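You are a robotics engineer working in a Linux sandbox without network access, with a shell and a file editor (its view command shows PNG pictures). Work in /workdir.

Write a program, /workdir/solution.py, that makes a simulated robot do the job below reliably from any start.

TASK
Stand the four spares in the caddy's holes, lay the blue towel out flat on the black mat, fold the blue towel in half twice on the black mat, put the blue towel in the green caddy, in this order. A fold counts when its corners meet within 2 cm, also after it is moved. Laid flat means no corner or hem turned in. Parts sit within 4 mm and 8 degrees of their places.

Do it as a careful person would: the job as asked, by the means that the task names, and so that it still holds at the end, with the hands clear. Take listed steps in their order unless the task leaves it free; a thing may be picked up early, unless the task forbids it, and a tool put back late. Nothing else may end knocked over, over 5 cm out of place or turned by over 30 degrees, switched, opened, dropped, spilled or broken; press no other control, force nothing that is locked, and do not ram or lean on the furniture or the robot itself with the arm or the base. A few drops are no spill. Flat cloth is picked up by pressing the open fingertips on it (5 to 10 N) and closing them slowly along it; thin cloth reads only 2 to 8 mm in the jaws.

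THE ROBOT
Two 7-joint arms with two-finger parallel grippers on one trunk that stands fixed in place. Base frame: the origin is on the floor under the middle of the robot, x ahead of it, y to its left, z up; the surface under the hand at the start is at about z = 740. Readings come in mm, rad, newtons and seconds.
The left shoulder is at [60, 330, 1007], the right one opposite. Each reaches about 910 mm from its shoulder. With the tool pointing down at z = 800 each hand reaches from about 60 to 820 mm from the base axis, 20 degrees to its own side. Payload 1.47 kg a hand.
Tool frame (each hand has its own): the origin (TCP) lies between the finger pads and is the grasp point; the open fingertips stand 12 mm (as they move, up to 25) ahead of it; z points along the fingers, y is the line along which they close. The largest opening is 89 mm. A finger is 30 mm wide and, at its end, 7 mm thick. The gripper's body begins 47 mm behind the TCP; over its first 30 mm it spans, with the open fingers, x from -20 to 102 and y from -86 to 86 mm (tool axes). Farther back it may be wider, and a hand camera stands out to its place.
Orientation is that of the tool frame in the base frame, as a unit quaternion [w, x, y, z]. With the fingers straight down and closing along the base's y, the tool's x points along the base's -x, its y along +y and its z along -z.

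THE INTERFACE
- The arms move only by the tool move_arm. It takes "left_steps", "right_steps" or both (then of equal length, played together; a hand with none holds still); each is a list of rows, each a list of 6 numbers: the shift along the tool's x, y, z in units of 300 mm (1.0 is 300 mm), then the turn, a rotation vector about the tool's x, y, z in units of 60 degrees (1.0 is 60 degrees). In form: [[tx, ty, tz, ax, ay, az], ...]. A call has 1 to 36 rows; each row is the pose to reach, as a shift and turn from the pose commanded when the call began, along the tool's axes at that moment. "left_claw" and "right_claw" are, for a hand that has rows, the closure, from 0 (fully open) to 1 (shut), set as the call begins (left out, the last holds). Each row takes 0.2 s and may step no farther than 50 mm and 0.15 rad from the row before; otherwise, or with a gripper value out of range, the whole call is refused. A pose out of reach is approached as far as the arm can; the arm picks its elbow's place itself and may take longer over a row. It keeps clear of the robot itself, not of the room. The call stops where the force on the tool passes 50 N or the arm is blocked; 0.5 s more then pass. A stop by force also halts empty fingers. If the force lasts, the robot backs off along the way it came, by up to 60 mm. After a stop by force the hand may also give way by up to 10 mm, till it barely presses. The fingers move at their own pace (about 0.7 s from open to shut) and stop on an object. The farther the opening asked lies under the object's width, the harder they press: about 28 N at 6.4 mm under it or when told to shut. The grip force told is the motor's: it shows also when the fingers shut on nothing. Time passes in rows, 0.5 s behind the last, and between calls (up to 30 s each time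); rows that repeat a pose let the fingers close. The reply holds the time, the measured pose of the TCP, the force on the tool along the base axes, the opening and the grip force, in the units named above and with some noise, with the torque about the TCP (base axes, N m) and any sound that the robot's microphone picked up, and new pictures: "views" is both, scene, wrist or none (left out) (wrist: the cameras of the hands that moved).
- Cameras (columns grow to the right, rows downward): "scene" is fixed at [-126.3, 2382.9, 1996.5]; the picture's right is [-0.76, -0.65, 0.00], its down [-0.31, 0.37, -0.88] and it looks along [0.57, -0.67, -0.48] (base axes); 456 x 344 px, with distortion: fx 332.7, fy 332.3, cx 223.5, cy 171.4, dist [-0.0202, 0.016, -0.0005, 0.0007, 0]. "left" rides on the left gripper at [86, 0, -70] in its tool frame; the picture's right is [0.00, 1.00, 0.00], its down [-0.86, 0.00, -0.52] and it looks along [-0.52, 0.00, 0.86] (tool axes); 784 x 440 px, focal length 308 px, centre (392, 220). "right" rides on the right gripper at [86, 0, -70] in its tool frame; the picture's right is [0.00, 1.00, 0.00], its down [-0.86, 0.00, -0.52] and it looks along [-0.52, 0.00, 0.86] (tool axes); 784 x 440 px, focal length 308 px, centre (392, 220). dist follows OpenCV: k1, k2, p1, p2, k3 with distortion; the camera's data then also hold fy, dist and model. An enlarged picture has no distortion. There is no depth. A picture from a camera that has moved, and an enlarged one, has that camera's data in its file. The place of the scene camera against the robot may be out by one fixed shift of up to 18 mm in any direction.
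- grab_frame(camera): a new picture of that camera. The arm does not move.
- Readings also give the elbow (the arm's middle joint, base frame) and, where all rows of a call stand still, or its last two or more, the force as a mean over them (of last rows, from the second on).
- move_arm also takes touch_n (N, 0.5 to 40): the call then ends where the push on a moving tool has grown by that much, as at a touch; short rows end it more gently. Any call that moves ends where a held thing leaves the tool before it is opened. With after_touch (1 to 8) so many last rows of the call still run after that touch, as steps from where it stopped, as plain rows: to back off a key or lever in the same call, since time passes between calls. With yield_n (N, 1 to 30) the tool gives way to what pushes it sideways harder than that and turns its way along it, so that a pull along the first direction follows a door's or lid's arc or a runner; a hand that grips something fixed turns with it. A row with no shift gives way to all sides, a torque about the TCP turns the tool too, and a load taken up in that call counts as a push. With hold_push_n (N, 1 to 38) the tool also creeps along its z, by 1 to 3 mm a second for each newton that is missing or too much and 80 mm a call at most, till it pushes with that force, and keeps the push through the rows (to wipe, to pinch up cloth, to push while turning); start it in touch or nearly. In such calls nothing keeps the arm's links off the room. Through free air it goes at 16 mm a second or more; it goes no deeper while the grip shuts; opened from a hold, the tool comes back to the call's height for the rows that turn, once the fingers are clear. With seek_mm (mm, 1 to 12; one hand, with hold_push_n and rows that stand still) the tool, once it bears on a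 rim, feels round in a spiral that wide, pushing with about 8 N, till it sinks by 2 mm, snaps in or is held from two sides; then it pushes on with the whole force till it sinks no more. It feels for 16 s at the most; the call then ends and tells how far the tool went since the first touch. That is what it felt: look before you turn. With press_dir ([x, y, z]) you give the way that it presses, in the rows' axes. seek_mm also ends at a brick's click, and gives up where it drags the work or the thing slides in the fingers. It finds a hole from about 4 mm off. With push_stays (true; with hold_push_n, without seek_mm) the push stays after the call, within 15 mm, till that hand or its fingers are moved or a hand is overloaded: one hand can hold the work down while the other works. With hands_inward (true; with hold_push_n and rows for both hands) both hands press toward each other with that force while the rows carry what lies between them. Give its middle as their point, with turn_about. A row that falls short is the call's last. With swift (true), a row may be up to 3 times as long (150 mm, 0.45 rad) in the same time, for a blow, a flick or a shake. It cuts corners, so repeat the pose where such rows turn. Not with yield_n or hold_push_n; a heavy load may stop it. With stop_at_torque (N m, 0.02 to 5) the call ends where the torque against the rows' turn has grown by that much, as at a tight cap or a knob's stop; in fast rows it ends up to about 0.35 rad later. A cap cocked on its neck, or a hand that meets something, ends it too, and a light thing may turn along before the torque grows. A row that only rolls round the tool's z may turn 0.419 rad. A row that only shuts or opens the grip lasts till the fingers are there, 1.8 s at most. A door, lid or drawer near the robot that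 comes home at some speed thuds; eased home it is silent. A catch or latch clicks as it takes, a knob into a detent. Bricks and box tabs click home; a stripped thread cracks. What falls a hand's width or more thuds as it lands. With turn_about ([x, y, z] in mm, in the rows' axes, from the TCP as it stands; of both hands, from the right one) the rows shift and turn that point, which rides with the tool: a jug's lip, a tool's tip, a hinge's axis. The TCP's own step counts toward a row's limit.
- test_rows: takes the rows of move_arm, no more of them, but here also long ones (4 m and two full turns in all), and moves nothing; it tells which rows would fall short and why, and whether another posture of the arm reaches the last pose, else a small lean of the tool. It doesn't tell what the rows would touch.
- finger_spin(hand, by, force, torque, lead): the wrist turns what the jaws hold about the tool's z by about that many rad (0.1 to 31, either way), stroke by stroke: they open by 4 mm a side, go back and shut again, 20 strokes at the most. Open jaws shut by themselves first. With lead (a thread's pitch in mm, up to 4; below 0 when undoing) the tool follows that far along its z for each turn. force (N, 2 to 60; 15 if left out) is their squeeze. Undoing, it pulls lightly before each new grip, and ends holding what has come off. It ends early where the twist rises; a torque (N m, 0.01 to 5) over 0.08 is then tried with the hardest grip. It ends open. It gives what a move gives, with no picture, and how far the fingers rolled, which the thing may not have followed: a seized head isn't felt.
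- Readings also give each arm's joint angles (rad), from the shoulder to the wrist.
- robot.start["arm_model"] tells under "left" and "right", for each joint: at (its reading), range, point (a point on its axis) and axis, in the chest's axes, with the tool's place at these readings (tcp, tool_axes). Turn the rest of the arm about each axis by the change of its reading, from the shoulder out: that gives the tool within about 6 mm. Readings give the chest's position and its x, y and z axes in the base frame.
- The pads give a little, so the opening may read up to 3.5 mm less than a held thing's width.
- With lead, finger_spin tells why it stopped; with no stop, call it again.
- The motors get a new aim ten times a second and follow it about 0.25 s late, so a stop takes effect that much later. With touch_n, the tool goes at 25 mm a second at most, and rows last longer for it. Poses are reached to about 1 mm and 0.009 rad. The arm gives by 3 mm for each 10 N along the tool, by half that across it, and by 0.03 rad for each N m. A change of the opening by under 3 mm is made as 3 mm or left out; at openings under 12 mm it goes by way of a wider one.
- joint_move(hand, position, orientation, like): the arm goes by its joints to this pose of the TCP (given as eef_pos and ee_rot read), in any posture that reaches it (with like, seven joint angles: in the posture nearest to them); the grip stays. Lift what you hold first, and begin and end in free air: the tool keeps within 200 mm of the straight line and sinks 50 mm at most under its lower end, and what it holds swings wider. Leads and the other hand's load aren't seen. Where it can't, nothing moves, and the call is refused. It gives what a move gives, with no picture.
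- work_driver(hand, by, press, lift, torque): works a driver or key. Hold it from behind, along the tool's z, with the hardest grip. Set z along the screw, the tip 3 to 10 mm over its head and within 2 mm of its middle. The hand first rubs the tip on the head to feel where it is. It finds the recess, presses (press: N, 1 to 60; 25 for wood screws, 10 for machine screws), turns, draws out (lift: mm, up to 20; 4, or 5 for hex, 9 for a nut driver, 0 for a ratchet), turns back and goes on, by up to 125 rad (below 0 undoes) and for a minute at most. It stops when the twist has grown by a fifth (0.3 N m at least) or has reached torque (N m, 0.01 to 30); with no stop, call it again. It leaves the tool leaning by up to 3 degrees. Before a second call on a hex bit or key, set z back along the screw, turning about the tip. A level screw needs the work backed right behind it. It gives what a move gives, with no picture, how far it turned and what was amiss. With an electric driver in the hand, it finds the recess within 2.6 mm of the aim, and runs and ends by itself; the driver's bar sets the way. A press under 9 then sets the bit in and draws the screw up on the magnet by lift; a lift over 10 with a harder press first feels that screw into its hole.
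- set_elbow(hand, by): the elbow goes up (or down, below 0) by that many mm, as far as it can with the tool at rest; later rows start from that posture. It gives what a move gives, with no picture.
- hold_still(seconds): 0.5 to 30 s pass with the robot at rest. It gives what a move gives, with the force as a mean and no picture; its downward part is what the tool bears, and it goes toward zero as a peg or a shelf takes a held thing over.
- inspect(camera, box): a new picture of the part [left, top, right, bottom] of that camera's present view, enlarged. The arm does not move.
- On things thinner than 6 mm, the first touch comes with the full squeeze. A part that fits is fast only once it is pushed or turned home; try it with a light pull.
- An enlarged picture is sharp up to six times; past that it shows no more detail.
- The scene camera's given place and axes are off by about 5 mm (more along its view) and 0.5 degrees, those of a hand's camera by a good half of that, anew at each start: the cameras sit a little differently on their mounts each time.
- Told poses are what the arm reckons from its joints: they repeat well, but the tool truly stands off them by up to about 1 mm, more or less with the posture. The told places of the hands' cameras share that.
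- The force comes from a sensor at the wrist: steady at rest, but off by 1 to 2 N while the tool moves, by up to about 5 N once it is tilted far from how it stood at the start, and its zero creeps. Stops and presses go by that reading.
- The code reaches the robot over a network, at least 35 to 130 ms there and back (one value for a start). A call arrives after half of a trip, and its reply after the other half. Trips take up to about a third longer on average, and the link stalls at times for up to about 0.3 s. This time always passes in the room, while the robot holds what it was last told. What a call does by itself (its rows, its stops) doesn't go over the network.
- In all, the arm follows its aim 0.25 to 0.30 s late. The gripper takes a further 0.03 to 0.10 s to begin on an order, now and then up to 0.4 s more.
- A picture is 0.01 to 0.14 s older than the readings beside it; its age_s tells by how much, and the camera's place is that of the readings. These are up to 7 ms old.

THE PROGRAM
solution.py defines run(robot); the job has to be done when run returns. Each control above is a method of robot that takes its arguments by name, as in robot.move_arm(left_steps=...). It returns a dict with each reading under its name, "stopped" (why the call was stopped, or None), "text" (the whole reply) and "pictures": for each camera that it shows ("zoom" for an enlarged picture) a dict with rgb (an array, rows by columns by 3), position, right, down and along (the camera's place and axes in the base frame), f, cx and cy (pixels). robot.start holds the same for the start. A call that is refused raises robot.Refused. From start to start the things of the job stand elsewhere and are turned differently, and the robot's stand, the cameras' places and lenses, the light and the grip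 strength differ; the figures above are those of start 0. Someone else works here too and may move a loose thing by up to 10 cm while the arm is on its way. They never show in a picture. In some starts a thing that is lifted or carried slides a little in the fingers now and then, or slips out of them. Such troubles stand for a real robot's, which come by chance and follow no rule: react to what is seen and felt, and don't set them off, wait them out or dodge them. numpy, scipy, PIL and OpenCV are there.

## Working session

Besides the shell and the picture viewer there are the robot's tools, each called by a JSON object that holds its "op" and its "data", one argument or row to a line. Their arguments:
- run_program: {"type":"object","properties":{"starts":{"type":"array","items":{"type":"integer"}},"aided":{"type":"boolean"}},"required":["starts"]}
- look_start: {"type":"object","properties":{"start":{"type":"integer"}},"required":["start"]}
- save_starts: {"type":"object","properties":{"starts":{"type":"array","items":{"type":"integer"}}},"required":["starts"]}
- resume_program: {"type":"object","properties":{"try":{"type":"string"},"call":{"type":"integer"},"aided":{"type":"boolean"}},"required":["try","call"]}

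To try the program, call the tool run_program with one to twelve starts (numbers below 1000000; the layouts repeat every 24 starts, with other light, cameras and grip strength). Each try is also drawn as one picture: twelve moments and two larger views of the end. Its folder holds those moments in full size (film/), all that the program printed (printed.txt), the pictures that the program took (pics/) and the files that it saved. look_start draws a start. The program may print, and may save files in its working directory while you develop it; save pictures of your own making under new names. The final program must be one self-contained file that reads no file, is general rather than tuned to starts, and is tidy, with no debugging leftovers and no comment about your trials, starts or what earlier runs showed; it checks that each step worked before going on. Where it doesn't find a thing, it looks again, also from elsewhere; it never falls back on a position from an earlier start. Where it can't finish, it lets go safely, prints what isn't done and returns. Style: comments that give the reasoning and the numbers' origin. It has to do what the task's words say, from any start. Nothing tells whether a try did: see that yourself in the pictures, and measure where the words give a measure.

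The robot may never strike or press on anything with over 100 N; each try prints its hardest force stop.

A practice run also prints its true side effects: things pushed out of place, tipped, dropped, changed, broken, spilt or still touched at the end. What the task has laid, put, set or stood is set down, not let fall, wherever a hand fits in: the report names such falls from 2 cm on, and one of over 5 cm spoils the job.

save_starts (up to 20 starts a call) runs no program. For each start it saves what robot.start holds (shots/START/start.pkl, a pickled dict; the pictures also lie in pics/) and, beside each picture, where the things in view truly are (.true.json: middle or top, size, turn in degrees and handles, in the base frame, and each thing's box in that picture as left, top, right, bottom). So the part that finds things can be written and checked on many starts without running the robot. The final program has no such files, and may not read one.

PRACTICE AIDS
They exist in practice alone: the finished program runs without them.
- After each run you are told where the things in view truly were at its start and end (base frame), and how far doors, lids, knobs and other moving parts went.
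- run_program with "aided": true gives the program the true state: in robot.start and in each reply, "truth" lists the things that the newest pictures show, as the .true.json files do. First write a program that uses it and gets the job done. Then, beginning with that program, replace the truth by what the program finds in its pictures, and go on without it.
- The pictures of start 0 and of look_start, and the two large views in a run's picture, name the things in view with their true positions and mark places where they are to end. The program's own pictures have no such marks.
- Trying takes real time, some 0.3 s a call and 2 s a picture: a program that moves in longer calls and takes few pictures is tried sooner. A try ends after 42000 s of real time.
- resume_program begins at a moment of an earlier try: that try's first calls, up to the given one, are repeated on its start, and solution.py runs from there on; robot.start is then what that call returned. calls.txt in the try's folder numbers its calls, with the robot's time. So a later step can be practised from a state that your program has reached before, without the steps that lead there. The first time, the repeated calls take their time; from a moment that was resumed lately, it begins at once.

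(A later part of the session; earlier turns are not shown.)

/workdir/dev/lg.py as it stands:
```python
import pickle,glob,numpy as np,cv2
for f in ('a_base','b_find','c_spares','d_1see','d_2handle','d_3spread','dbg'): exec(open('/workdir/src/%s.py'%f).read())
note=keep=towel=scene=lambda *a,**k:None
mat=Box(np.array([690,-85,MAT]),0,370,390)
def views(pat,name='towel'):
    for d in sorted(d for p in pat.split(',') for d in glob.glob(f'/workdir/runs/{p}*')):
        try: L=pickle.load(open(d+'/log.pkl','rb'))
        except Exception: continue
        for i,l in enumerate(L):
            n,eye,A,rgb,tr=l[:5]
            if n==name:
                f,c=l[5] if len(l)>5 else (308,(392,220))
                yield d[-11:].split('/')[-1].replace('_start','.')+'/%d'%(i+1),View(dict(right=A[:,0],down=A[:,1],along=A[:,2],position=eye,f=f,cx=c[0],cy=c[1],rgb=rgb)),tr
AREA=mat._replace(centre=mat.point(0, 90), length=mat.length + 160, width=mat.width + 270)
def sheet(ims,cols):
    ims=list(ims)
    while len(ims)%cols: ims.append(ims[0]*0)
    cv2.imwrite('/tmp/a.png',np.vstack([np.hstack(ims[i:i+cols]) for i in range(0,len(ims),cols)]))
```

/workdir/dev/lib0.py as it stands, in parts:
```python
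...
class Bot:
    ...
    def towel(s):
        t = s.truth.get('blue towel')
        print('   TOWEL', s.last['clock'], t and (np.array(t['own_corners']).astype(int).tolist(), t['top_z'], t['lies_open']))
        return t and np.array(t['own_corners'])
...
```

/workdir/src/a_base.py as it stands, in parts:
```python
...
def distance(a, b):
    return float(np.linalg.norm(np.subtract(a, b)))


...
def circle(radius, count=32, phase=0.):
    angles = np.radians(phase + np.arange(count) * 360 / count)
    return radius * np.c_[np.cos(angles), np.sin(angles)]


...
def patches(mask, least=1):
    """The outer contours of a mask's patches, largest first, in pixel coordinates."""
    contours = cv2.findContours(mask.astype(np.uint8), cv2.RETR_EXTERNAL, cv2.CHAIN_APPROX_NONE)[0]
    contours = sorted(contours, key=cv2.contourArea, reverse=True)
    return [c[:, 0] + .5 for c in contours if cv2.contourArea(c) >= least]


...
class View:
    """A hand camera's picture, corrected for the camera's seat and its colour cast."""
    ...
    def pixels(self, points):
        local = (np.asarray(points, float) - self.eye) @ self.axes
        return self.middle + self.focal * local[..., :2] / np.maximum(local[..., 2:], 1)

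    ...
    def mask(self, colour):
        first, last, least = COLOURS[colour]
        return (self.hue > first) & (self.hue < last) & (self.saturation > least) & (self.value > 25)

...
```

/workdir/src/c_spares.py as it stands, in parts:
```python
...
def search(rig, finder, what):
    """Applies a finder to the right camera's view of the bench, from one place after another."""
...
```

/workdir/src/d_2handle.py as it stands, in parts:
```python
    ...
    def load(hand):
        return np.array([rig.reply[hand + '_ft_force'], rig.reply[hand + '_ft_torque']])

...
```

{"op": "run_program", "data": {
  "starts": [36,37,38,39,40,41,42,43,44,45,46,47],
  "aided": true
}}

```text
start 36: the program ran to its end; ended at 2083 s after 1062 calls; force stops 0; side effects: none; picture: runs/093_start36/film.png
truly, at the start (base frame, mm): grease pot middle [648.0, -10.0, 770.0], turned -77.0 degrees; oil phial middle [664.0, -164.0, 785.0], turned -119.0 degrees; plug carton middle [730.0, -109.0, 780.0], turned -80.0 degrees; tube spanner middle [748.0, -243.0, 778.0], turned -121.0 degrees; blue towel middle [727.0, 218.0, 759.0], its own corners [[699.0, 221.0, 741.0], [672.0, 152.0, 765.0], [665.0, 182.0, 772.0], [830.0, 277.0, 741.0]], 23% lying open; black mat top [690.0, -85.0, 743.0], turned -90.0 degrees; green caddy top [648.0, -405.0, 744.0], turned -90.0 degrees; green caddy middle [675.0, -405.0, 757.0], turned -90.0 degrees
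truly, at the end (base frame, mm): grease pot middle [796.0, -343.0, 771.0], turned -87.0 degrees; oil phial middle [795.0, -393.0, 786.0], turned -128.0 degrees; plug carton middle [794.0, -435.0, 781.0], turned -90.0 degrees; tube spanner middle [794.0, -475.0, 779.0], turned -135.0 degrees; blue towel middle [649.0, -412.0, 751.0], its own corners [[561.0, -362.0, 761.0], [575.0, -356.0, 747.0], [568.0, -354.0, 748.0], [570.0, -353.0, 751.0]], 24% lying open; black mat top [690.0, -85.0, 743.0], turned -90.0 degrees; green caddy top [648.0, -406.0, 744.0], turned -90.0 degrees; green caddy middle [675.0, -406.0, 757.0], turned -90.0 degrees
Trying again: the fold came out 138 by 182 mm.
Trying again: the fold came out 264 by 179 mm.
Trying again: the left hand has no cloth in it.
The job is done.
2083 [24, 31, 40, 43, 31, 77, 58, 82, 104, 26, 17, 15, 16, 22, 25, 28, 56, 69, 69, 72, 74, 81, 79, 89, 103, 91, 89, 104, 50, 47, 30, 29, 25, 26, 19, 30, 58, 83, 103] ['fold1 28/16', 'fold2 27/26', 'fold1 20/20', 'fold1 12/7', 'fold2 19/12', 'in 20/13', 'in 20/15']
2083 real 7358.4

start 37: the program ran to its end; ended at 3082 s after 1597 calls; force stops 0; side effects: none; picture: runs/093_start37/film.png
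truly, at the start (base frame, mm): grease pot middle [549.0, -110.0, 770.0], turned -76.0 degrees; oil phial middle [658.0, -90.0, 785.0], turned -52.0 degrees; plug carton middle [740.0, -156.0, 780.0], turned -106.0 degrees; tube spanner middle [743.0, -228.0, 778.0], turned -115.0 degrees; blue towel middle [727.0, 218.0, 759.0], its own corners [[699.0, 221.0, 741.0], [672.0, 152.0, 765.0], [665.0, 182.0, 772.0], [830.0, 277.0, 741.0]], 23% lying open; black mat top [690.0, -85.0, 743.0], turned -90.0 degrees; green caddy top [648.0, -405.0, 744.0], turned -90.0 degrees; green caddy middle [675.0, -405.0, 757.0], turned -90.0 degrees
truly, at the end (base frame, mm): grease pot middle [796.0, -341.0, 771.0], turned -87.0 degrees; oil phial middle [795.0, -391.0, 786.0], turned -61.0 degrees; plug carton middle [795.0, -434.0, 781.0], turned -90.0 degrees; tube spanner middle [795.0, -473.0, 779.0], turned -135.0 degrees; blue towel middle [651.0, -416.0, 750.0], its own corners [[566.0, -356.0, 755.0], [578.0, -357.0, 747.0], [572.0, -353.0, 748.0], [569.0, -356.0, 746.0]], 23% lying open; black mat top [690.0, -85.0, 743.0], turned -90.0 degrees; green caddy top [648.0, -405.0, 744.0], turned -90.0 degrees; green caddy middle [675.0, -405.0, 757.0], turned -90.0 degrees
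Trying again: the plug carton did not go into its hole.
Trying again: the fold came out 257 by 183 mm.
Trying again: a move was stopped (stopped in row 1 (right hand): the held thing left the tool; the commanded pose is now the measured one).
Trying again: the right hand has no cloth in it.
Trying again: the fold came out 256 by 184 mm.
Trying again: the fold came out 139 by 179 mm.
Trying again: the right hand did not reach [ 610.  150. 1103.].
Trying again: the fold came out 155 by 183 mm.
Trying again: the fold came out 253 by 195 mm.
Trying again: the fold came out 136 by 184 mm.
Trying again: a move was stopped (stopped in row 1 (right hand): the held thing left the tool; the commanded pose is now the measured one).
The job is done.
3082 [24, 27, 42, 81, 58, 81, 93, 105, 51, 49, 35, 40, 37, 55, 74, 66, 68, 24, 20, 40, 73, 102, 50, 33, 40, 85, 89, 105, 32, 49, 59, 60, 41, 78, 84, 105, 29, 70, 90, 105, 49, 66, 66, 86, 106, 27, 37, 50, 65, 63, 51, 94, 99, 94, 104] ['fold1 32/27', 'fold1 24/22', 'fold1 15/8', 'fold2 12/8', 'in 26/26', 'in 33/33', 'in 33/33', 'fold1 22/18', 'fold2 31/31', 'fold1 34/34', 'fold1 13/12', 'fold2 26/23', 'fold1 23/10', 'fold2 15/9', 'in 16/12', 'in 14/12']
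3082 real 9343.4

start 38: the program ran to its end; ended at 1423 s after 758 calls; force stops 0; side effects: none; picture: runs/093_start38/film.png
truly, at the start (base frame, mm): grease pot middle [602.0, -81.0, 770.0], turned -89.0 degrees; oil phial middle [722.0, -229.0, 785.0], turned -69.0 degrees; plug carton middle [634.0, -165.0, 780.0], turned -53.0 degrees; tube spanner middle [594.0, -220.0, 778.0], turned -66.0 degrees; blue towel middle [727.0, 218.0, 759.0], its own corners [[699.0, 221.0, 741.0], [672.0, 152.0, 765.0], [665.0, 182.0, 772.0], [830.0, 277.0, 741.0]], 23% lying open; black mat top [690.0, -85.0, 743.0], turned -90.0 degrees; green caddy top [648.0, -405.0, 744.0], turned -90.0 degrees; green caddy middle [675.0, -405.0, 757.0], turned -90.0 degrees
truly, at the end (base frame, mm): grease pot middle [795.0, -341.0, 771.0], turned -99.0 degrees; oil phial middle [795.0, -390.0, 786.0], turned -70.0 degrees; plug carton middle [795.0, -434.0, 781.0], turned -90.0 degrees; tube spanner middle [795.0, -475.0, 779.0], turned -96.0 degrees; blue towel middle [651.0, -413.0, 750.0], its own corners [[567.0, -356.0, 745.0], [563.0, -354.0, 746.0], [563.0, -356.0, 752.0], [582.0, -352.0, 745.0]], 24% lying open; black mat top [690.0, -85.0, 743.0], turned -90.0 degrees; green caddy top [648.0, -405.0, 744.0], turned -90.0 degrees; green caddy middle [675.0, -405.0, 757.0], turned -90.0 degrees
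Trying again: the right hand has no cloth in it.
Trying again: the left hand did not reach [533. -87. 981.].
Trying again: a move was stopped (stopped in row 1 (right hand): the held thing left the tool; the commanded pose is now the measured one).
The job is done.
1423 [24, 23, 48, 66, 68, 68, 75, 75, 26, 33, 43, 56, 69, 53, 75, 80, 104, 41, 42, 60, 62, 72, 71, 52, 75, 88, 104] ['fold1 12/4', 'fold2 14/7', 'in 24/22', 'in 20/19']
1423 real 5058.5

start 39: the program ran to its end; ended at 3030 s after 1530 calls; force stops 0; side effects: none; picture: runs/093_start39/film.png
truly, at the start (base frame, mm): grease pot middle [712.0, -32.0, 770.0], turned -89.0 degrees; oil phial middle [611.0, -135.0, 785.0], turned -79.0 degrees; plug carton middle [726.0, -142.0, 780.0], turned -99.0 degrees; tube spanner middle [703.0, -223.0, 778.0], turned -125.0 degrees; blue towel middle [727.0, 218.0, 759.0], its own corners [[699.0, 221.0, 741.0], [672.0, 152.0, 765.0], [665.0, 182.0, 772.0], [830.0, 277.0, 741.0]], 23% lying open; black mat top [690.0, -85.0, 743.0], turned -90.0 degrees; green caddy top [648.0, -405.0, 744.0], turned -90.0 degrees
truly, at the end (base frame, mm): grease pot middle [791.0, -341.0, 771.0], turned -103.0 degrees; oil phial middle [792.0, -390.0, 786.0], turned -90.0 degrees; plug carton middle [792.0, -432.0, 781.0], turned -89.0 degrees; tube spanner middle [793.0, -473.0, 779.0], turned -151.0 degrees; blue towel middle [651.0, -406.0, 750.0], its own corners [[585.0, -330.0, 750.0], [565.0, -354.0, 752.0], [567.0, -344.0, 755.0], [581.0, -334.0, 757.0]], 25% lying open; black mat top [690.0, -85.0, 743.0], turned -90.0 degrees; green caddy top [645.0, -406.0, 744.0], turned -89.0 degrees; green caddy middle [672.0, -405.0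, 757.0], turned -89.0 degrees
Trying again: a move was stopped (stopped in row 3 (right hand): the held thing left the tool; the commanded pose is now the measured one).
Trying again: the grease pot is not between the fingers.
Trying again: the fold came out 253 by 185 mm.
Trying again: the left hand did not reach [ 594.  111. 1113.].
Trying again: the fold came out 260 by 183 mm.
Trying again: the right hand has no cloth in it.
Trying again: the fold came out 262 by 182 mm.
Trying again: the fold came out 256 by 183 mm.
The job is done.
3030 [24, 29, 68, 77, 88, 105, 50, 39, 53, 45, 61, 52, 59, 45, 50, 43, 41, 51, 68, 75, 31, 45, 37, 76, 56, 88, 105, 51, 35, 35, 22, 26, 38, 69, 55, 48, 50, 87, 105, 51, 30, 40, 36, 36, 66, 55, 70, 79, 86, 104, 51, 35, 48, 51, 55, 55, 55, 88, 105] ['fold1 6/6', 'fold1 19/19', 'fold1 19/15', 'fold1 8/8', 'fold1 7/6', 'fold2 17/15', 'in 32/32', 'in 31/31']
3030 real 9715.4

start 40: the program ran to its end; ended at 3882 s after 1953 calls; force stops 0; side effects: none; picture: runs/093_start40/film.png
truly, at the start (base frame, mm): grease pot middle [586.0, -29.0, 770.0], turned -60.0 degrees; oil phial middle [626.0, -98.0, 785.0], turned -75.0 degrees; plug carton middle [687.0, -224.0, 780.0], turned -81.0 degrees; tube spanner middle [734.0, -140.0, 778.0], turned -128.0 degrees; blue towel middle [727.0, 218.0, 759.0], its own corners [[699.0, 221.0, 741.0], [672.0, 152.0, 765.0], [665.0, 182.0, 772.0], [830.0, 277.0, 741.0]], 23% lying open; black mat top [690.0, -85.0, 743.0], turned -90.0 degrees; green caddy top [648.0, -405.0, 744.0], turned -90.0 degrees; green caddy middle [675.0, -405.0, 757.0], turned -90.0 degrees
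truly, at the end (base frame, mm): grease pot middle [796.0, -341.0, 771.0], turned -69.0 degrees; oil phial middle [795.0, -390.0, 786.0], turned -85.0 degrees; plug carton middle [795.0, -433.0, 781.0], turned -90.0 degrees; tube spanner middle [796.0, -474.0, 779.0], turned -157.0 degrees; blue towel middle [655.0, -416.0, 751.0], its own corners [[571.0, -354.0, 751.0], [568.0, -368.0, 746.0], [569.0, -370.0, 745.0], [580.0, -369.0, 760.0]], 23% lying open; black mat top [690.0, -85.0, 743.0], turned -90.0 degrees; green caddy top [648.0, -405.0, 744.0], turned -90.0 degrees; green caddy middle [675.0, -405.0, 757.0], turned -90.0 degrees
Trying again: the right hand has no cloth in it.
Trying again: the fold came out 259 by 185 mm.
Trying again: the fold came out 256 by 186 mm.
Trying again: the fold came out 137 by 184 mm.
Trying again: the fold came out 259 by 183 mm.
Trying again: the side at the edge could not be gripped.
Trying again: the fold came out 256 by 185 mm.
The job is done.
3882 [24, 25, 33, 70, 81, 87, 104, 23, 36, 44, 82, 105, 87, 104, 50, 26, 29, 33, 35, 48, 63, 54, 76, 53, 84, 105, 49, 51, 57, 86, 105, 28, 38, 47, 49, 74, 72, 77, 71, 71, 53, 78, 92, 105, 42, 80, 103, 47, 23, 40, 68, 73, 104, 46, 30, 34, 66, 72, 79, 80, 102, 90, 104, 50, 28, 33, 46, 52, 59, 78, 76, 79, 78, 87, 103] ['fold1 11/11', 'fold1 49/26', 'fold1 19/18', 'fold2 25/24', 'fold1 19/14', 'fold1 15/15', 'fold1 13/13', 'fold1 13/12', 'fold2 22/21', 'in 17/14', 'in 19/17']
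3882 real 12214.5

start 41: the program ran to its end; ended at 1102 s after 600 calls; force stops 0; side effects: none; picture: runs/093_start41/film.png
truly, at the start (base frame, mm): grease pot middle [589.0, -27.0, 770.0], turned -93.0 degrees; oil phial middle [714.0, -96.0, 785.0], turned -78.0 degrees; plug carton middle [695.0, -189.0, 780.0], turned -120.0 degrees; tube spanner middle [689.0, -240.0, 778.0], turned -114.0 degrees; blue towel middle [727.0, 218.0, 759.0], its own corners [[699.0, 221.0, 741.0], [672.0, 152.0, 765.0], [665.0, 182.0, 772.0], [830.0, 277.0, 741.0]], 23% lying open; black mat top [690.0, -85.0, 743.0], turned -90.0 degrees; green caddy top [648.0, -405.0, 744.0], turned -90.0 degrees; green caddy middle [675.0, -405.0, 757.0], turned -90.0 degrees
truly, at the end (base frame, mm): grease pot middle [796.0, -342.0, 771.0], turned 180.0 degrees; oil phial middle [795.0, -390.0, 786.0], turned 34.0 degrees; plug carton middle [796.0, -435.0, 781.0], turned 0.0 degrees; tube spanner middle [796.0, -474.0, 779.0], turned 156.0 degrees; blue towel middle [647.0, -411.0, 750.0], its own corners [[567.0, -347.0, 757.0], [564.0, -349.0, 749.0], [566.0, -349.0, 746.0], [571.0, -362.0, 759.0]], 23% lying open; black mat top [690.0, -85.0, 743.0], turned -90.0 degrees; green caddy top [648.0, -405.0, 744.0], turned -90.0 degrees; green caddy middle [675.0, -405.0, 757.0], turned -90.0 degrees
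Trying again: a move was stopped (stopped in row 7 (right hand): the held thing left the tool; the commanded pose is now the measured one).
Trying again: a move was stopped (stopped in row 14 (right hand): the held thing left the tool; the commanded pose is now the measured one).
Trying again: a move was stopped (stopped in row 3 (right hand): the held thing left the tool; the commanded pose is now the measured one).
Trying again: a move was stopped (stopped in row 4 (right hand): the held thing left the tool; the commanded pose is now the measured one).
Trying again: the fold came out 257 by 191 mm.
Trying again: a move was stopped (stopped in row 1 (left hand): the held thing left the tool; the commanded pose is now the measured one).
The job is done.
1102 [23, 30, 55, 60, 48, 91, 105, 52, 50, 47, 55, 91, 105] ['fold1 39/37', 'fold1 15/14', 'fold2 25/18', 'in 25/19', 'in 19/15']
1102 real 2846.9

start 42: the program ran to its end; ended at 3319 s after 1702 calls; force stops 1, the hardest at 50 N; side effects: none; picture: runs/093_start42/film.png
truly, at the start (base frame, mm): grease pot middle [747.0, -139.0, 770.0], turned -97.0 degrees; oil phial middle [660.0, -145.0, 785.0], turned -76.0 degrees; plug carton middle [686.0, -212.0, 780.0], turned -85.0 degrees; tube spanner middle [609.0, -142.0, 778.0], turned -120.0 degrees; blue towel middle [727.0, 218.0, 759.0], its own corners [[699.0, 221.0, 741.0], [672.0, 152.0, 765.0], [665.0, 182.0, 772.0], [830.0, 277.0, 741.0]], 23% lying open; black mat top [690.0, -85.0, 743.0], turned -90.0 degrees; green caddy top [648.0, -405.0, 744.0], turned -90.0 degrees
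truly, at the end (base frame, mm): grease pot middle [815.0, -392.0, 771.0], turned -108.0 degrees; oil phial middle [815.0, -442.0, 786.0], turned -85.0 degrees; plug carton middle [815.0, -485.0, 781.0], turned -90.0 degrees; tube spanner middle [814.0, -525.0, 779.0], turned -151.0 degrees; blue towel middle [641.0, -47.0, 761.0], its own corners [[587.0, -27.0, 756.0], [601.0, -59.0, 761.0], [591.0, -42.0, 764.0], [586.0, -32.0, 767.0]], 21% lying open; black mat top [690.0, -85.0, 743.0], turned -90.0 degrees; green caddy middle [694.0, -457.0, 757.0], turned -90.0 degrees
Trying again: the left hand did not reach [536. -92. 982.].
Trying again: the fold came out 261 by 183 mm.
Trying again: the fold came out 139 by 186 mm.
Trying again: the fold came out 255 by 184 mm.
Trying again: the fold came out 134 by 179 mm.
Trying again: the right hand did not reach [ 610.  150. 1103.].
Trying again: a move was stopped (stopped in row 11 (right hand): the force on the tool passed its limit at 50 N (the readings are from after the stop); the commanded pose is now the measured one).
Trying again: the right hand did not reach [ 610.  150. 1103.].
Giving up: the towel would not stay folded. Not done: laying the towel flat, folding the towel twice, putting the towel in the caddy.
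3319 [24, 32, 61, 47, 45, 80, 81, 91, 106, 91, 104, 92, 105, 42, 66, 58, 72, 54, 90, 104, 92, 105, 92, 104, 93, 105, 52, 35, 36, 45, 53, 68, 67, 67, 55, 77, 104, 32, 49, 44, 82, 100, 51, 30, 31, 71, 58, 86, 104, 89, 105, 39, 63, 51, 85, 105] ['fold1 16/9', 'fold1 12/12', 'fold2 23/20', 'in 45/45', 'in 42/42', 'in 42/42', 'fold1 14/9', 'fold1 15/11', 'fold2 33/27', 'in 36/35', 'in 38/35', 'in 38/35', 'fold1 11/8', 'fold2 26/21', 'in 38/37']
3319 real 10350.1

start 43: the program ran to its end; ended at 3250 s after 1638 calls; force stops 0; side effects: none; picture: runs/093_start43/film.png
truly, at the start (base frame, mm): grease pot middle [679.0, -54.0, 770.0], turned -61.0 degrees; oil phial middle [674.0, -121.0, 785.0], turned -125.0 degrees; plug carton middle [685.0, -195.0, 780.0], turned -120.0 degrees; tube spanner middle [608.0, -235.0, 778.0], turned -90.0 degrees; blue towel middle [727.0, 218.0, 759.0], its own corners [[699.0, 221.0, 741.0], [672.0, 152.0, 765.0], [665.0, 182.0, 772.0], [830.0, 277.0, 741.0]], 23% lying open; black mat top [690.0, -85.0, 743.0], turned -90.0 degrees; green caddy top [648.0, -405.0, 744.0], turned -90.0 degrees
truly, at the end (base frame, mm): grease pot middle [795.0, -342.0, 771.0], turned -30.0 degrees; oil phial middle [796.0, -390.0, 786.0], turned -113.0 degrees; plug carton middle [795.0, -434.0, 781.0], turned -180.0 degrees; tube spanner middle [795.0, -474.0, 779.0], turned -105.0 degrees; blue towel middle [653.0, -405.0, 750.0], its own corners [[564.0, -347.0, 755.0], [582.0, -340.0, 745.0], [568.0, -354.0, 746.0], [569.0, -343.0, 755.0]], 24% lying open; black mat top [690.0, -85.0, 743.0], turned -90.0 degrees; green caddy top [648.0, -405.0, 744.0], turned -90.0 degrees; green caddy middle [675.0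, -405.0, 757.0], turned -90.0 degrees
Trying again: a move was stopped (stopped in row 3 (right hand): the held thing left the tool; the commanded pose is now the measured one).
Trying again: a move was stopped (stopped in row 3 (right hand): the held thing left the tool; the commanded pose is now the measured one).
Trying again: a move was stopped (stopped in row 3 (right hand): the held thing left the tool; the commanded pose is now the measured one).
Trying again: a move was stopped (stopped in row 1 (right hand): the held thing left the tool; the commanded pose is now the measured one).
Trying again: the hand has only a part of the folded towel.
Trying again: the left hand did not reach [523. -98. 982.].
Trying again: the fold came out 258 by 183 mm.
Trying again: the left hand did not reach [532. -93. 983.].
Trying again: the left hand has no cloth in it.
Trying again: the fold came out 256 by 180 mm.
The job is done.
3250 [24, 37, 40, 80, 76, 55, 75, 84, 97, 91, 105, 22, 31, 45, 55, 62, 72, 35, 39, 46, 57, 56, 86, 103, 39, 75, 103, 42, 70, 72, 75, 73, 54, 77, 78, 78, 89, 104, 50, 30, 29, 27, 52, 68, 81, 91, 104, 39, 37, 68, 59, 79, 104, 49, 35, 43, 51, 73, 80, 103] ['fold1 10/7', 'fold2 13/7', 'fold1 22/22', 'fold1 26/25', 'fold1 19/18', 'fold2 13/6', 'in 27/26', 'in 21/19']
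3250 real 10000.1

start 44: the program ran to its end; ended at 2811 s after 1426 calls; force stops 0; side effects: shop towel is still touched; picture: runs/093_start44/film.png
truly, at the start (base frame, mm): grease pot middle [593.0, -143.0, 770.0], turned -111.0 degrees; oil phial middle [715.0, -130.0, 785.0], turned -65.0 degrees; plug carton middle [743.0, -186.0, 780.0], turned -61.0 degrees; tube spanner middle [590.0, -204.0, 778.0], turned -57.0 degrees; blue towel middle [727.0, 218.0, 759.0], its own corners [[699.0, 221.0, 741.0], [672.0, 152.0, 765.0], [665.0, 182.0, 772.0], [830.0, 277.0, 741.0]], 23% lying open; black mat top [690.0, -85.0, 743.0], turned -90.0 degrees; green caddy top [648.0, -405.0, 744.0], turned -90.0 degrees; green caddy middle [675.0, -405.0, 757.0], turned -90.0 degrees
truly, at the end (base frame, mm): grease pot middle [795.0, -340.0, 771.0], turned -122.0 degrees; oil phial middle [794.0, -391.0, 786.0], turned -75.0 degrees; plug carton middle [794.0, -433.0, 781.0], turned -90.0 degrees; tube spanner middle [795.0, -474.0, 779.0], turned -87.0 degrees; blue towel middle [435.0, 319.0, 880.0], its own corners [[484.0, 387.0, 702.0], [409.0, 282.0, 764.0], [450.0, 298.0, 1070.0], [480.0, 315.0, 866.0]], 14% lying open; black mat top [690.0, -85.0, 743.0], turned -90.0 degrees; green caddy top [647.0, -405.0, 744.0], turned -90.0 degrees; green caddy middle [674.0, -405.0, 757.0], turned -90.0 degrees
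Trying again: the fold came out 257 by 185 mm.
Trying again: the fold came out 133 by 190 mm.
Trying again: the left hand did not reach [538. -91. 980.].
Trying again: the left hand did not reach [ 592.   88. 1113.].
Trying again: the left hand has no cloth in it.
Trying again: a move was stopped (stopped in row 1 (left hand): the held thing left the tool; the commanded pose is now the measured one).
Trying again: the left hand did not reach [ 610. -150. 1103.].
Trying again: the left hand did not reach [ 610. -150. 1103.].
Trying again: the left hand did not reach [ 610. -150. 1103.].
Trying again: the left hand did not reach [ 610. -150. 1103.].
Giving up: the towel is not to be seen. Not done: laying the towel flat, folding the towel twice, putting the towel in the caddy.
2811 [24, 30, 35, 59, 87, 103, 50, 26, 28, 35, 64, 76, 103, 27, 31, 32, 58, 35, 57, 50, 80, 91, 101, 93, 104, 88, 38, 62, 90, 101, 42, 68, 69, 68, 74, 57, 67, 80, 100, 84, 102, 87, 103, 37, 56, 73, 65, 67, 57, 40, 61, 60, 56, 53, 75, 102] ['fold1 18/18', 'fold1 15/14', 'fold2 14/12']
2811 real 8935.9

start 45: the program ran to its end; ended at 3499 s after 1758 calls; force stops 0; side effects: none; picture: runs/093_start45/film.png
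truly, at the start (base frame, mm): grease pot middle [597.0, -22.0, 770.0], turned -73.0 degrees; oil phial middle [684.0, -98.0, 785.0], turned -107.0 degrees; plug carton middle [639.0, -207.0, 780.0], turned -96.0 degrees; tube spanner middle [749.0, -205.0, 778.0], turned -53.0 degrees; blue towel middle [727.0, 218.0, 759.0], its own corners [[699.0, 221.0, 741.0], [672.0, 152.0, 765.0], [665.0, 182.0, 772.0], [830.0, 277.0, 741.0]], 23% lying open; black mat top [690.0, -85.0, 743.0], turned -90.0 degrees; green caddy top [648.0, -405.0, 744.0], turned -90.0 degrees; green caddy middle [675.0, -405.0, 757.0], turned -90.0 degrees
truly, at the end (base frame, mm): grease pot middle [796.0, -341.0, 771.0], turned -84.0 degrees; oil phial middle [795.0, -391.0, 786.0], turned -117.0 degrees; plug carton middle [794.0, -435.0, 781.0], turned -89.0 degrees; tube spanner middle [796.0, -474.0, 779.0], turned -83.0 degrees; blue towel middle [647.0, -78.0, 754.0], its own corners [[705.0, 10.0, 751.0], [701.0, 5.0, 749.0], [700.0, 4.0, 747.0], [693.0, 4.0, 752.0]], 22% lying open; black mat top [690.0, -85.0, 743.0], turned -90.0 degrees; green caddy top [648.0, -405.0, 744.0], turned -90.0 degrees
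Trying again: the plug carton did not go into its hole.
Trying again: the plug carton did not go into its hole.
Trying again: the fold came out 137 by 189 mm.
Trying again: the fold came out 122 by 190 mm.
Trying again: the fold came out 256 by 182 mm.
Trying again: the fold came out 137 by 183 mm.
Trying again: the fold came out 259 by 185 mm.
Trying again: the fold came out 133 by 179 mm.
Trying again: the right hand did not reach [ 610.  150. 1103.].
Trying again: the hand has only a part of the folded towel.
Giving up: the towel would not stay folded. Not done: putting the towel in the caddy.
3499 [24, 34, 50, 46, 44, 37, 48, 88, 104, 27, 30, 47, 79, 88, 88, 102, 24, 32, 43, 59, 60, 56, 87, 104, 97, 106, 90, 106, 92, 104, 50, 26, 27, 35, 65, 70, 71, 62, 51, 79, 104, 27, 57, 83, 84, 88, 104, 50, 50, 64, 101, 33, 49, 53, 43, 74, 103, 86, 102] ['fold1 10/8', 'fold2 19/14', 'fold1 24/24', 'fold2 26/24', 'fold1 27/10', 'fold1 10/10', 'fold2 23/22', 'fold1 39/39', 'fold1 11/9', 'fold2 28/27', 'in 28/28', 'in 23/23', 'in 23/23', 'fold1 11/10', 'fold2 13/13']
3499 real 10548.1

start 46: the program ran to its end; ended at 2539 s after 1252 calls; force stops 0; side effects: none; picture: runs/093_start46/film.png
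truly, at the start (base frame, mm): grease pot middle [664.0, -43.0, 770.0], turned -50.0 degrees; oil phial middle [722.0, -187.0, 785.0], turned -96.0 degrees; plug carton middle [649.0, -165.0, 780.0], turned -115.0 degrees; tube spanner middle [636.0, -214.0, 778.0], turned -108.0 degrees; blue towel middle [727.0, 218.0, 759.0], its own corners [[699.0, 221.0, 741.0], [672.0, 152.0, 765.0], [665.0, 182.0, 772.0], [830.0, 277.0, 741.0]], 23% lying open; black mat top [690.0, -85.0, 743.0], turned -90.0 degrees; green caddy top [648.0, -405.0, 744.0], turned -90.0 degrees
truly, at the end (base frame, mm): grease pot middle [795.0, -340.0, 771.0], turned -60.0 degrees; oil phial middle [795.0, -390.0, 786.0], turned -106.0 degrees; plug carton middle [795.0, -433.0, 781.0], turned -90.0 degrees; tube spanner middle [795.0, -475.0, 779.0], turned -179.0 degrees; blue towel middle [650.0, -411.0, 750.0], its own corners [[570.0, -347.0, 747.0], [587.0, -370.0, 760.0], [565.0, -348.0, 755.0], [566.0, -348.0, 748.0]], 24% lying open; black mat top [690.0, -85.0, 743.0], turned -90.0 degrees; green caddy top [648.0, -405.0, 744.0], turned -90.0 degrees; green caddy middle [675.0, -405.0, 757.0], turned -90.0 degrees
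Trying again: the left hand did not reach [535. -92. 983.].
Trying again: the fold came out 259 by 183 mm.
Trying again: the fold came out 256 by 183 mm.
Trying again: the left hand has no cloth in it.
The job is done.
2538 [24, 35, 34, 63, 65, 51, 86, 104, 91, 104, 93, 105, 90, 104, 42, 70, 78, 74, 78, 62, 64, 50, 64, 78, 104, 51, 49, 54, 73, 85, 88, 100, 50, 26, 27, 53, 32, 46, 53, 83, 103, 95, 90, 101, 91, 103] ['fold1 10/8', 'fold1 11/11', 'fold1 20/18', 'fold2 35/32', 'in 34/32', 'in 32/31']
2538 real 7999.2

start 47: the program ran to its end; ended at 1523 s after 763 calls; force stops 0; side effects: shop towel is still touched; picture: runs/093_start47/film.png
truly, at the start (base frame, mm): grease pot middle [605.0, -60.0, 770.0], turned -112.0 degrees; oil phial middle [683.0, -120.0, 785.0], turned -62.0 degrees; plug carton middle [679.0, -190.0, 780.0], turned -114.0 degrees; tube spanner middle [659.0, -234.0, 778.0], turned -102.0 degrees; blue towel middle [727.0, 218.0, 759.0], its own corners [[699.0, 221.0, 741.0], [672.0, 152.0, 765.0], [665.0, 182.0, 772.0], [830.0, 277.0, 741.0]], 23% lying open; black mat top [690.0, -85.0, 743.0], turned -90.0 degrees; green caddy top [648.0, -405.0, 744.0], turned -90.0 degrees
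truly, at the end (base frame, mm): grease pot middle [790.0, -342.0, 771.0], turned -124.0 degrees; oil phial middle [790.0, -393.0, 786.0], turned -71.0 degrees; plug carton middle [791.0, -435.0, 781.0], turned -180.0 degrees; tube spanner middle [791.0, -477.0, 779.0], turned -172.0 degrees; blue towel middle [448.0, 311.0, 880.0], its own corners [[444.0, 305.0, 1061.0], [457.0, 306.0, 870.0], [549.0, 329.0, 759.0], [386.0, 295.0, 764.0]], 13% lying open; black mat top [690.0, -85.0, 743.0], turned -90.0 degrees; green caddy top [643.0, -407.0, 744.0], turned -90.0 degrees; green caddy middle [670.0, -407.0, 757.0], turned -90.0 degrees
Trying again: the left hand did not reach [ 610. -150. 1103.].
Trying again: the left hand did not reach [ 610. -150. 1103.].
Trying again: the left hand did not reach [ 610. -150. 1103.].
Trying again: the left hand did not reach [ 610. -150. 1103.].
Giving up: the towel is not to be seen. Not done: laying the towel flat, folding the towel twice, putting the towel in the caddy.
1523 [24, 32, 30, 43, 32, 27, 53, 60, 90, 101, 91, 105, 93, 104, 92, 38, 57, 48, 49, 45, 51, 85, 104, 92, 105, 87, 105, 91] []
1523 real 5090.8
```

```bash
cd /workdir/dev; cat > boxes.py <<'P'
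import glob,re,sys,numpy as np
for d in sorted(glob.glob('../runs/%s*'%sys.argv[1])):
    out=[]
    for l in open(d+'/notes.txt'):
        w=l.split()[2:]
        if w and w[0]=='box': b=[float(x) for x in re.findall(r'(?:length|width)=([\d.]+)',l)]
        if w and w[0]=='GAP' and w[1]==sys.argv[2]:
            c=np.array(eval(l[l.index('[['):]))
            if w[1]=='fold1':
                s=[]
                for a,e in sorted(((0,3),(1,2)),key=lambda p:-c[p[0],0]):
                    if c[a,2]<c[e,2]: a,e=e,a
                    s.append('%d,%d,%d'%tuple(c[a]-c[e]))
                out.append('%dx%d(%s)'%(*b,' '.join(s)))
            else: out.append('%dx%d:%d/%d'%(*b,float(w[2]),float(w[3])))
    print(d.split('start')[-1],' '.join(out))
P
python3 boxes.py 093_ fold1; python3 boxes.py 090_ fold1 | tr '\n' ' '
```

```text
36 245x181(-15,-6,23 -8,-1,3) 264x179(5,-19,1 3,-4,0) 250x180(4,0,2 -7,1,10)
37 257x183(2,1,5 16,-21,16) 255x183(-21,-7,10 -9,4,2) 250x182(8,4,2 0,4,15) 250x183(-5,-3,17 -17,5,13) 253x195(-4,34,2 7,-16,1) 245x182(-3,0,4 -12,4,5) 251x183(9,4,6 -5,2,22)
38 249x183(3,1,1 -4,0,12)
39 252x184(-6,1,1 -4,1,5) 260x182(-1,19,4 -1,11,1) 262x182(-5,14,12 0,4,1) 256x183(-8,2,2 -7,2,3) 245x182(-6,0,5 -5,2,2)
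40 258x184(-5,3,7 1,10,0) 256x185(-23,2,4 -1,26,41) 249x183(-4,-1,1 -16,8,6) 258x182(-14,-2,2 4,10,15) 244x181(-15,-2,5 9,-6,2) 256x184(-1,2,1 -7,10,3) 241x182(-3,2,1 10,-8,4)
41 257x191(16,10,0 15,34,11) 247x180(-5,2,5 -14,1,6)
42 261x183(7,4,13 0,8,14) 249x182(-8,9,2 -10,7,2) 255x183(-5,8,11 -2,7,1) 252x183(-9,6,6 -10,4,11) 252x184(-5,5,8 -8,1,8)
43 247x181(-3,-1,10 -5,5,8) 257x183(-18,-12,1 5,9,16) 256x179(-5,6,8 4,-24,7) 249x185(5,17,6 4,7,16)
44 256x185(-7,-17,0 -2,7,12) 249x183(-14,-3,4 -5,2,14)
45 247x182(4,6,3 -5,2,9) 247x183(17,17,2 -3,5,18) 256x182(10,2,5 -3,6,26) 241x182(10,-1,0 -9,5,1) 258x185(30,-24,7 3,-9,25) 251x181(-7,6,7 -5,2,2) 244x183(-5,1,10 -3,9,0)
46 258x183(5,6,3 1,5,9) 256x182(11,2,4 9,3,4) 251x181(4,-3,11 -8,17,9)
47 
24 244x180(-6,0,0 1,4,6) 25 247x182(1,7,13 -1,2,6) 26 246x182(-3,0,11 -3,2,7) 27 246x183(-6,-1,9 -6,4,6) 28 246x183(1,6,5 0,3,7) 29 247x182(4,3,3 -3,4,15) 30 247x182(-2,-2,0 -7,4,3) 31 262x183(15,-2,11 16,14,14) 32 244x184(-5,1,12 -12,7,3) 33  34 254x185(-5,10,3 11,-16,5) 35 249x180(6,2,8 -2,2,7) 
```

```bash
cd /workdir/dev; cat > f1.py <<'P'
import glob,re,sys,pickle,numpy as np,cv2
from lg import *
ims=[]
def crop(l,W=300,H=230):
    n,eye,A,rgb,tr,(f,c)=l
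    v=View(dict(right=A[:,0],down=A[:,1],along=A[:,2],position=eye,f=f,cx=c[0],cy=c[1],rgb=rgb)); C=np.array(tr['blue towel']['own_corners'])
    m=v.mask('towel'); p=patches(m)[0]; cc=(p.min(0)+p.max(0))/2; k=min(W/(np.ptp(p[:,0])+8),H/(np.ptp(p[:,1])+8))
    M=np.array([[k,0,W/2-k*cc[0]],[0,k,H/2-k*cc[1]]]); med=np.median(rgb[m][:,1])
    g=np.clip((rgb[...,1]/med-0.55)*330,0,255).astype(np.uint8); im=cv2.cvtColor(cv2.warpAffine(g,M,(W,H),flags=cv2.INTER_CUBIC),cv2.COLOR_GRAY2BGR)
    for j,q in enumerate(C):
        u=tuple(map(int,M@np.r_[v.pixels(q)-.5,1])); cv2.circle(im,u,2,(0,0,255),-1); cv2.putText(im,'%d:%d'%(j,q[2]-743),(int(u[0]*.7+W*.15)-12,int(u[1]*.7+H*.15)+(8 if j>1 else -4)),0,0.4,(0,0,255))
    return im,C
for d in sorted(glob.glob('../runs/%s*'%sys.argv[1])):
    L=pickle.load(open(d+'/log.pkl','rb'))
    for i,l in enumerate(L):
        if l[0]=='close' and L[i-1][0]=='towel':
            b,C=crop(l,180); g=max(distance(C[a,:2],C[e,:2]) for a,e in((0,3),(1,2)))
            if eval(sys.argv[2]):
                a,_=crop(L[i-1]); o=np.hstack([a,b]); cv2.putText(o,'%s/%d g=%d'%(d[-2:],i+1,g),(90,115),0,0.5,(0,255,255)); ims.append(o)
print(len(ims)); sheet(ims[:16],4)
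P
python3 f1.py 093_ "g>15"
```

```text
19
```

View /tmp/a.png

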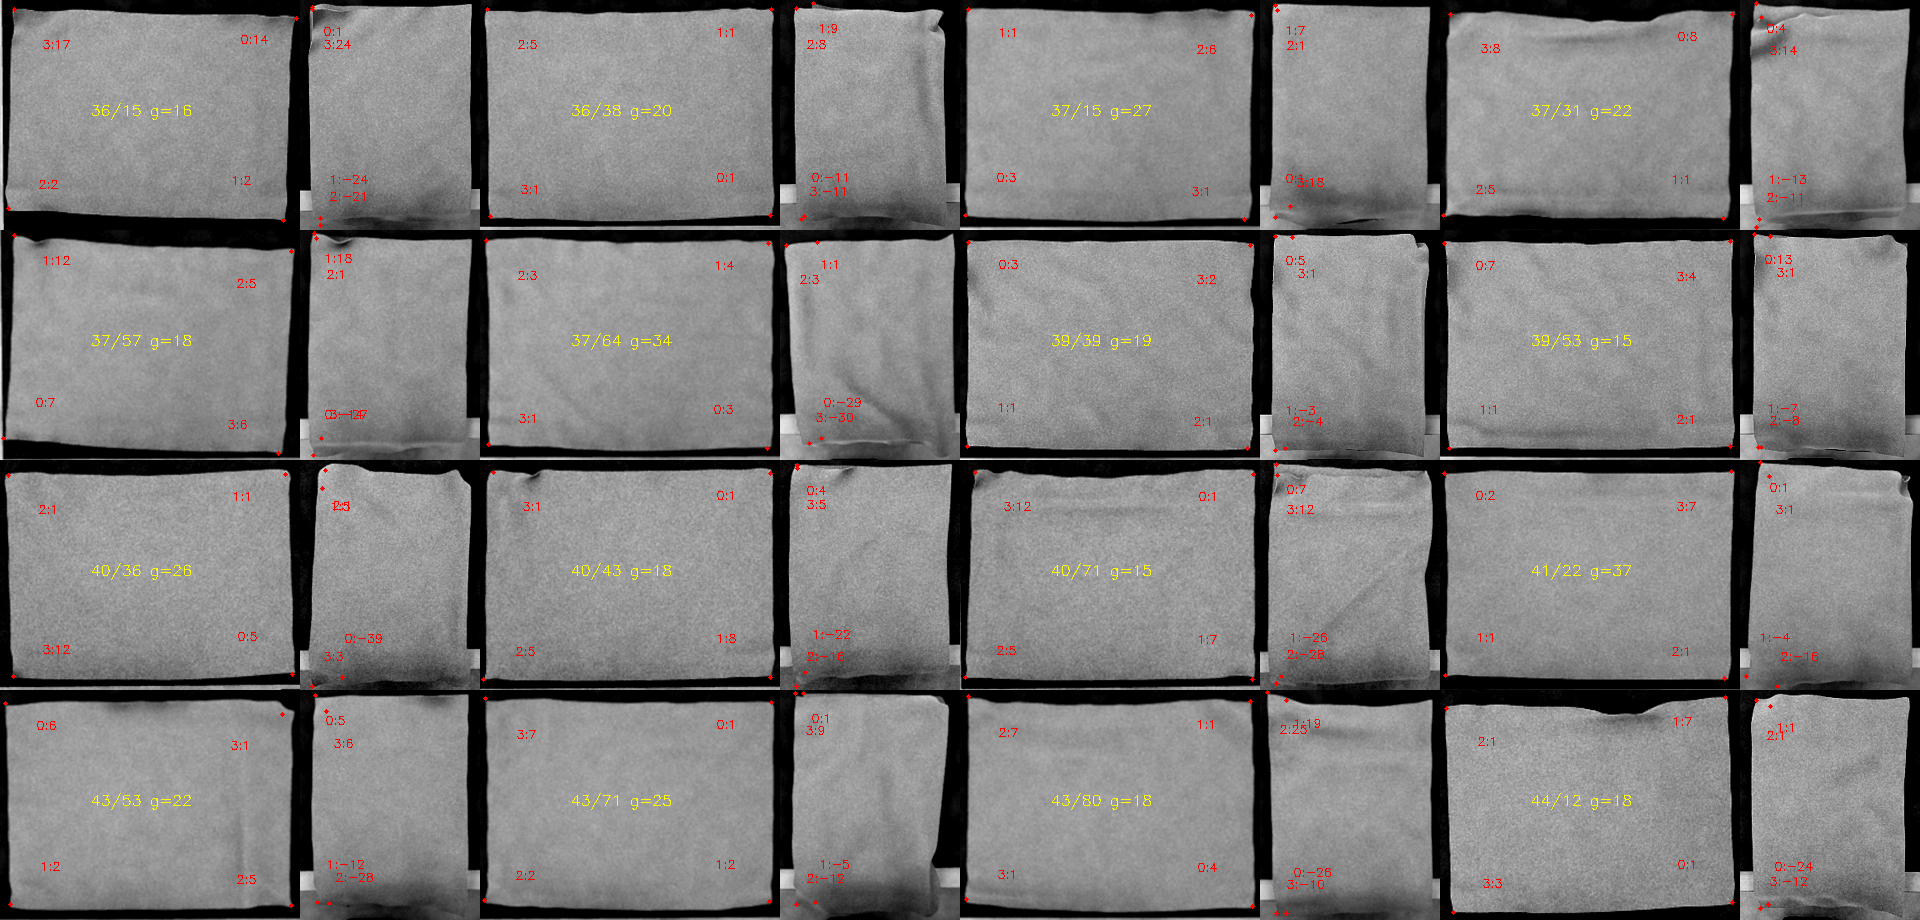

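```bash
cd /workdir/dev; grep -n '^def \|"""\|^ *#' old_d4_pageturn.py | cut -c1-170; python3 boxes.py 093_ fold2 | tr '\n' ' '; python3 - <<'P'
import glob,re,numpy as np
print()
for d in sorted(glob.glob('../runs/09[03]_*')):
    out=[]
    for l in open(d+'/notes.txt'):
        w=l.split()[2:]
        if w and w[0]=='floor': out=[d[-2:]]
        if out and w and w[0]=='pinch': out.append('o'+w[1])
        if out and w and w[0]=='TOWEL':
            c=np.array(eval(re.search(r'\[\[.*\]\]',l).group(0))); out.append('%s %d'%(w[1][:4] if w[1][0]!='[' else 'in',np.linalg.norm(c[:,None]-c,axis=2).max()))
            if w[1][0]=='[': print(g,*out); out=[]
        if w[:2]==['GAP','patted'] or w[:2]==['GAP','fold2']: g=int(float(w[2]))
P
```

```text
3:# ---------------------------------------------------------------------------------- folding
5:# The second fold needs a grip on both layers, and a pinch takes only the upper one. So the first
6:# fold is laid askew, with one open corner over the table's edge, where it can be taken by its faces.
11:def look_closely(rig, point, layers):
12:    """The rectangle round the folded towel, heading across its length, and the part of it that is filled."""
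25:def check_fold(box, length, width):
26:    """Layers that have shifted make the outline larger. Well folded, it reads 10 to 16 mm over size."""
31:def fold_once(rig, bench, shape):
32:    """Pinches up the towel's middle line, so that its halves hang side by side, and lays them down."""
45:    # The hems touch down 15 mm early and are drawn to their place, which lines them up.
55:# The way of the corner as the left half turns over like a page: to the left of the fold (1 is where
56:# it starts), across the strip, up, and the hand's turn and lean.
57:# - The arc is flattened, to leave the other half in peace.
58:# - On the way down the free side sags and touches first, so the corner leads and draws it straight.
59:# - The hand starts 29 degrees off level, for the forearm to clear the trunk. It ends 38 degrees
60:#   off level and 18 short of the half turn, for the camera to clear the caddy.
66:def turning(strip, edge, stage, lift=0., opening=0., back=0.):
67:    """The right hand's pose at a stage of the page turn.
70:    """
78:def take_corner(rig, strip, edge):
79:    """Scoops up the corner that droops over the table's edge and grips it; returns how far back from the edge."""
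85:        # Drawing back as it rises, the finger straightens the cloth rather than rucking it.
98:def fold_again(rig, bench, strip):
99:    """Turns the left half over on to the right half by its open corner."""
100:    # The wrist has to bend up, and does so safely only in the plane of the arm.
119:def compartment_of(caddy):
120:    """The caddy's floor, from its near wall to its block."""
124:def carry(rig, pile, floor):
125:    """Takes the folded towel by its closed end and lays it in the caddy, the open end first."""
140:    # The layers hang up to 45 mm apart. Drawn on by 25 mm after they are down, they line up again.
146:def look_into(rig, floor):
147:    """The towel's shape in the caddy, or None."""
155:def fetch_back(rig, floor):
156:    """Takes the towel out of the caddy again, if it is there; returns where it was let go."""
166:def stow_towel(rig, bench, steps):
167:    """Spreads, folds and stows the towel; whatever goes wrong after the spreading, it starts afresh."""
36 137x182:27/26 130x180:19/12 37 129x181:12/8 155x182:32/31 136x183:26/23 132x186:15/9 38 126x183:14/7 39 129x181:17/15 40 136x183:25/24 132x184:22/21 41 131x183:25/18 42 131x184:23/20 129x187:33/27 128x184:26/21 43 130x183:13/7 133x185:13/6 44 132x189:14/12 45 137x189:19/14 122x189:26/24 136x182:23/22 131x184:28/27 131x184:13/13 46 129x186:35/32 47  
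22 24 o[9.2] pinc 22 turn 44 befo 45 on 45 laid 29 in 29
19 25 o[6.8] pinc 17 turn 13 befo 8 on 7 laid 13 in 13
12 26 o[4.8] pinc 13 turn 9 befo 9 on 9 laid 10 in 10
19 27 o[4.8] pinc 18 turn 13 befo 12 on 12 laid 22 in 20
10 28 o[4.7] pinc 10 turn 14 befo 11 on 11 laid 16 in 16
17 29 o[4.7] pinc 14 turn 12 befo 13 on 13 laid 16 in 14
19 30 o[9.2] pinc 17 turn 39 befo 38 on 41 laid 23 in 23
23 31 o[8.3] pinc 21 turn 22 befo 21 on 18 laid 23 in 23
27 32 o[4.7] pinc 30 turn 27 befo 27 on 27 laid 26 in 25
19 34 o[9.2] pinc 14 turn 42 befo 41 on 41 laid 37 in 37
8 35 o[6.0] pinc 8 turn 10 befo 10 on 10 laid 11 in 11
19 36 o[7.2] pinc 17 turn 14 befo 13 on 12 laid 18 in 20
11 37 o[9.7] pinc 14 turn 15 befo 14 on 15 laid 24 in 26
10 37 o[7.3] pinc 10 turn 13 befo 12 on 12 laid 14 in 16
13 38 o[5.1] pinc 10 turn 19 befo 17 on 18 laid 24 in 24
17 39 o[9.6] pinc 15 turn 35 befo 33 on 33 laid 31 in 32
23 40 o[5.3] pinc 17 turn 16 befo 16 on 22 laid 18 in 17
25 41 o[4.9] pinc 23 turn 24 befo 21 on 19 laid 25 in 25
23 42 o[9.1] pinc 17 turn 47 befo 46 on 48 laid 46 in 45
32 42 o[9.9] pinc 34 turn 45 befo 40 on 37 laid 36 in 36
24 42 o[9.1] pinc 20 turn 41 befo 40 on 39 in 38
12 43 o[4.1] pinc 11 in 10
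12 43 o[8.4] pinc 13 turn 24 befo 21 on 21 laid 27 in 27
28 45 o[10.5] pinc 23 turn 31 befo 30 on 30 laid 28 in 28
35 46 o[9.2] pinc 35 turn 33 befo 32 on 32 laid 35 in 34
```

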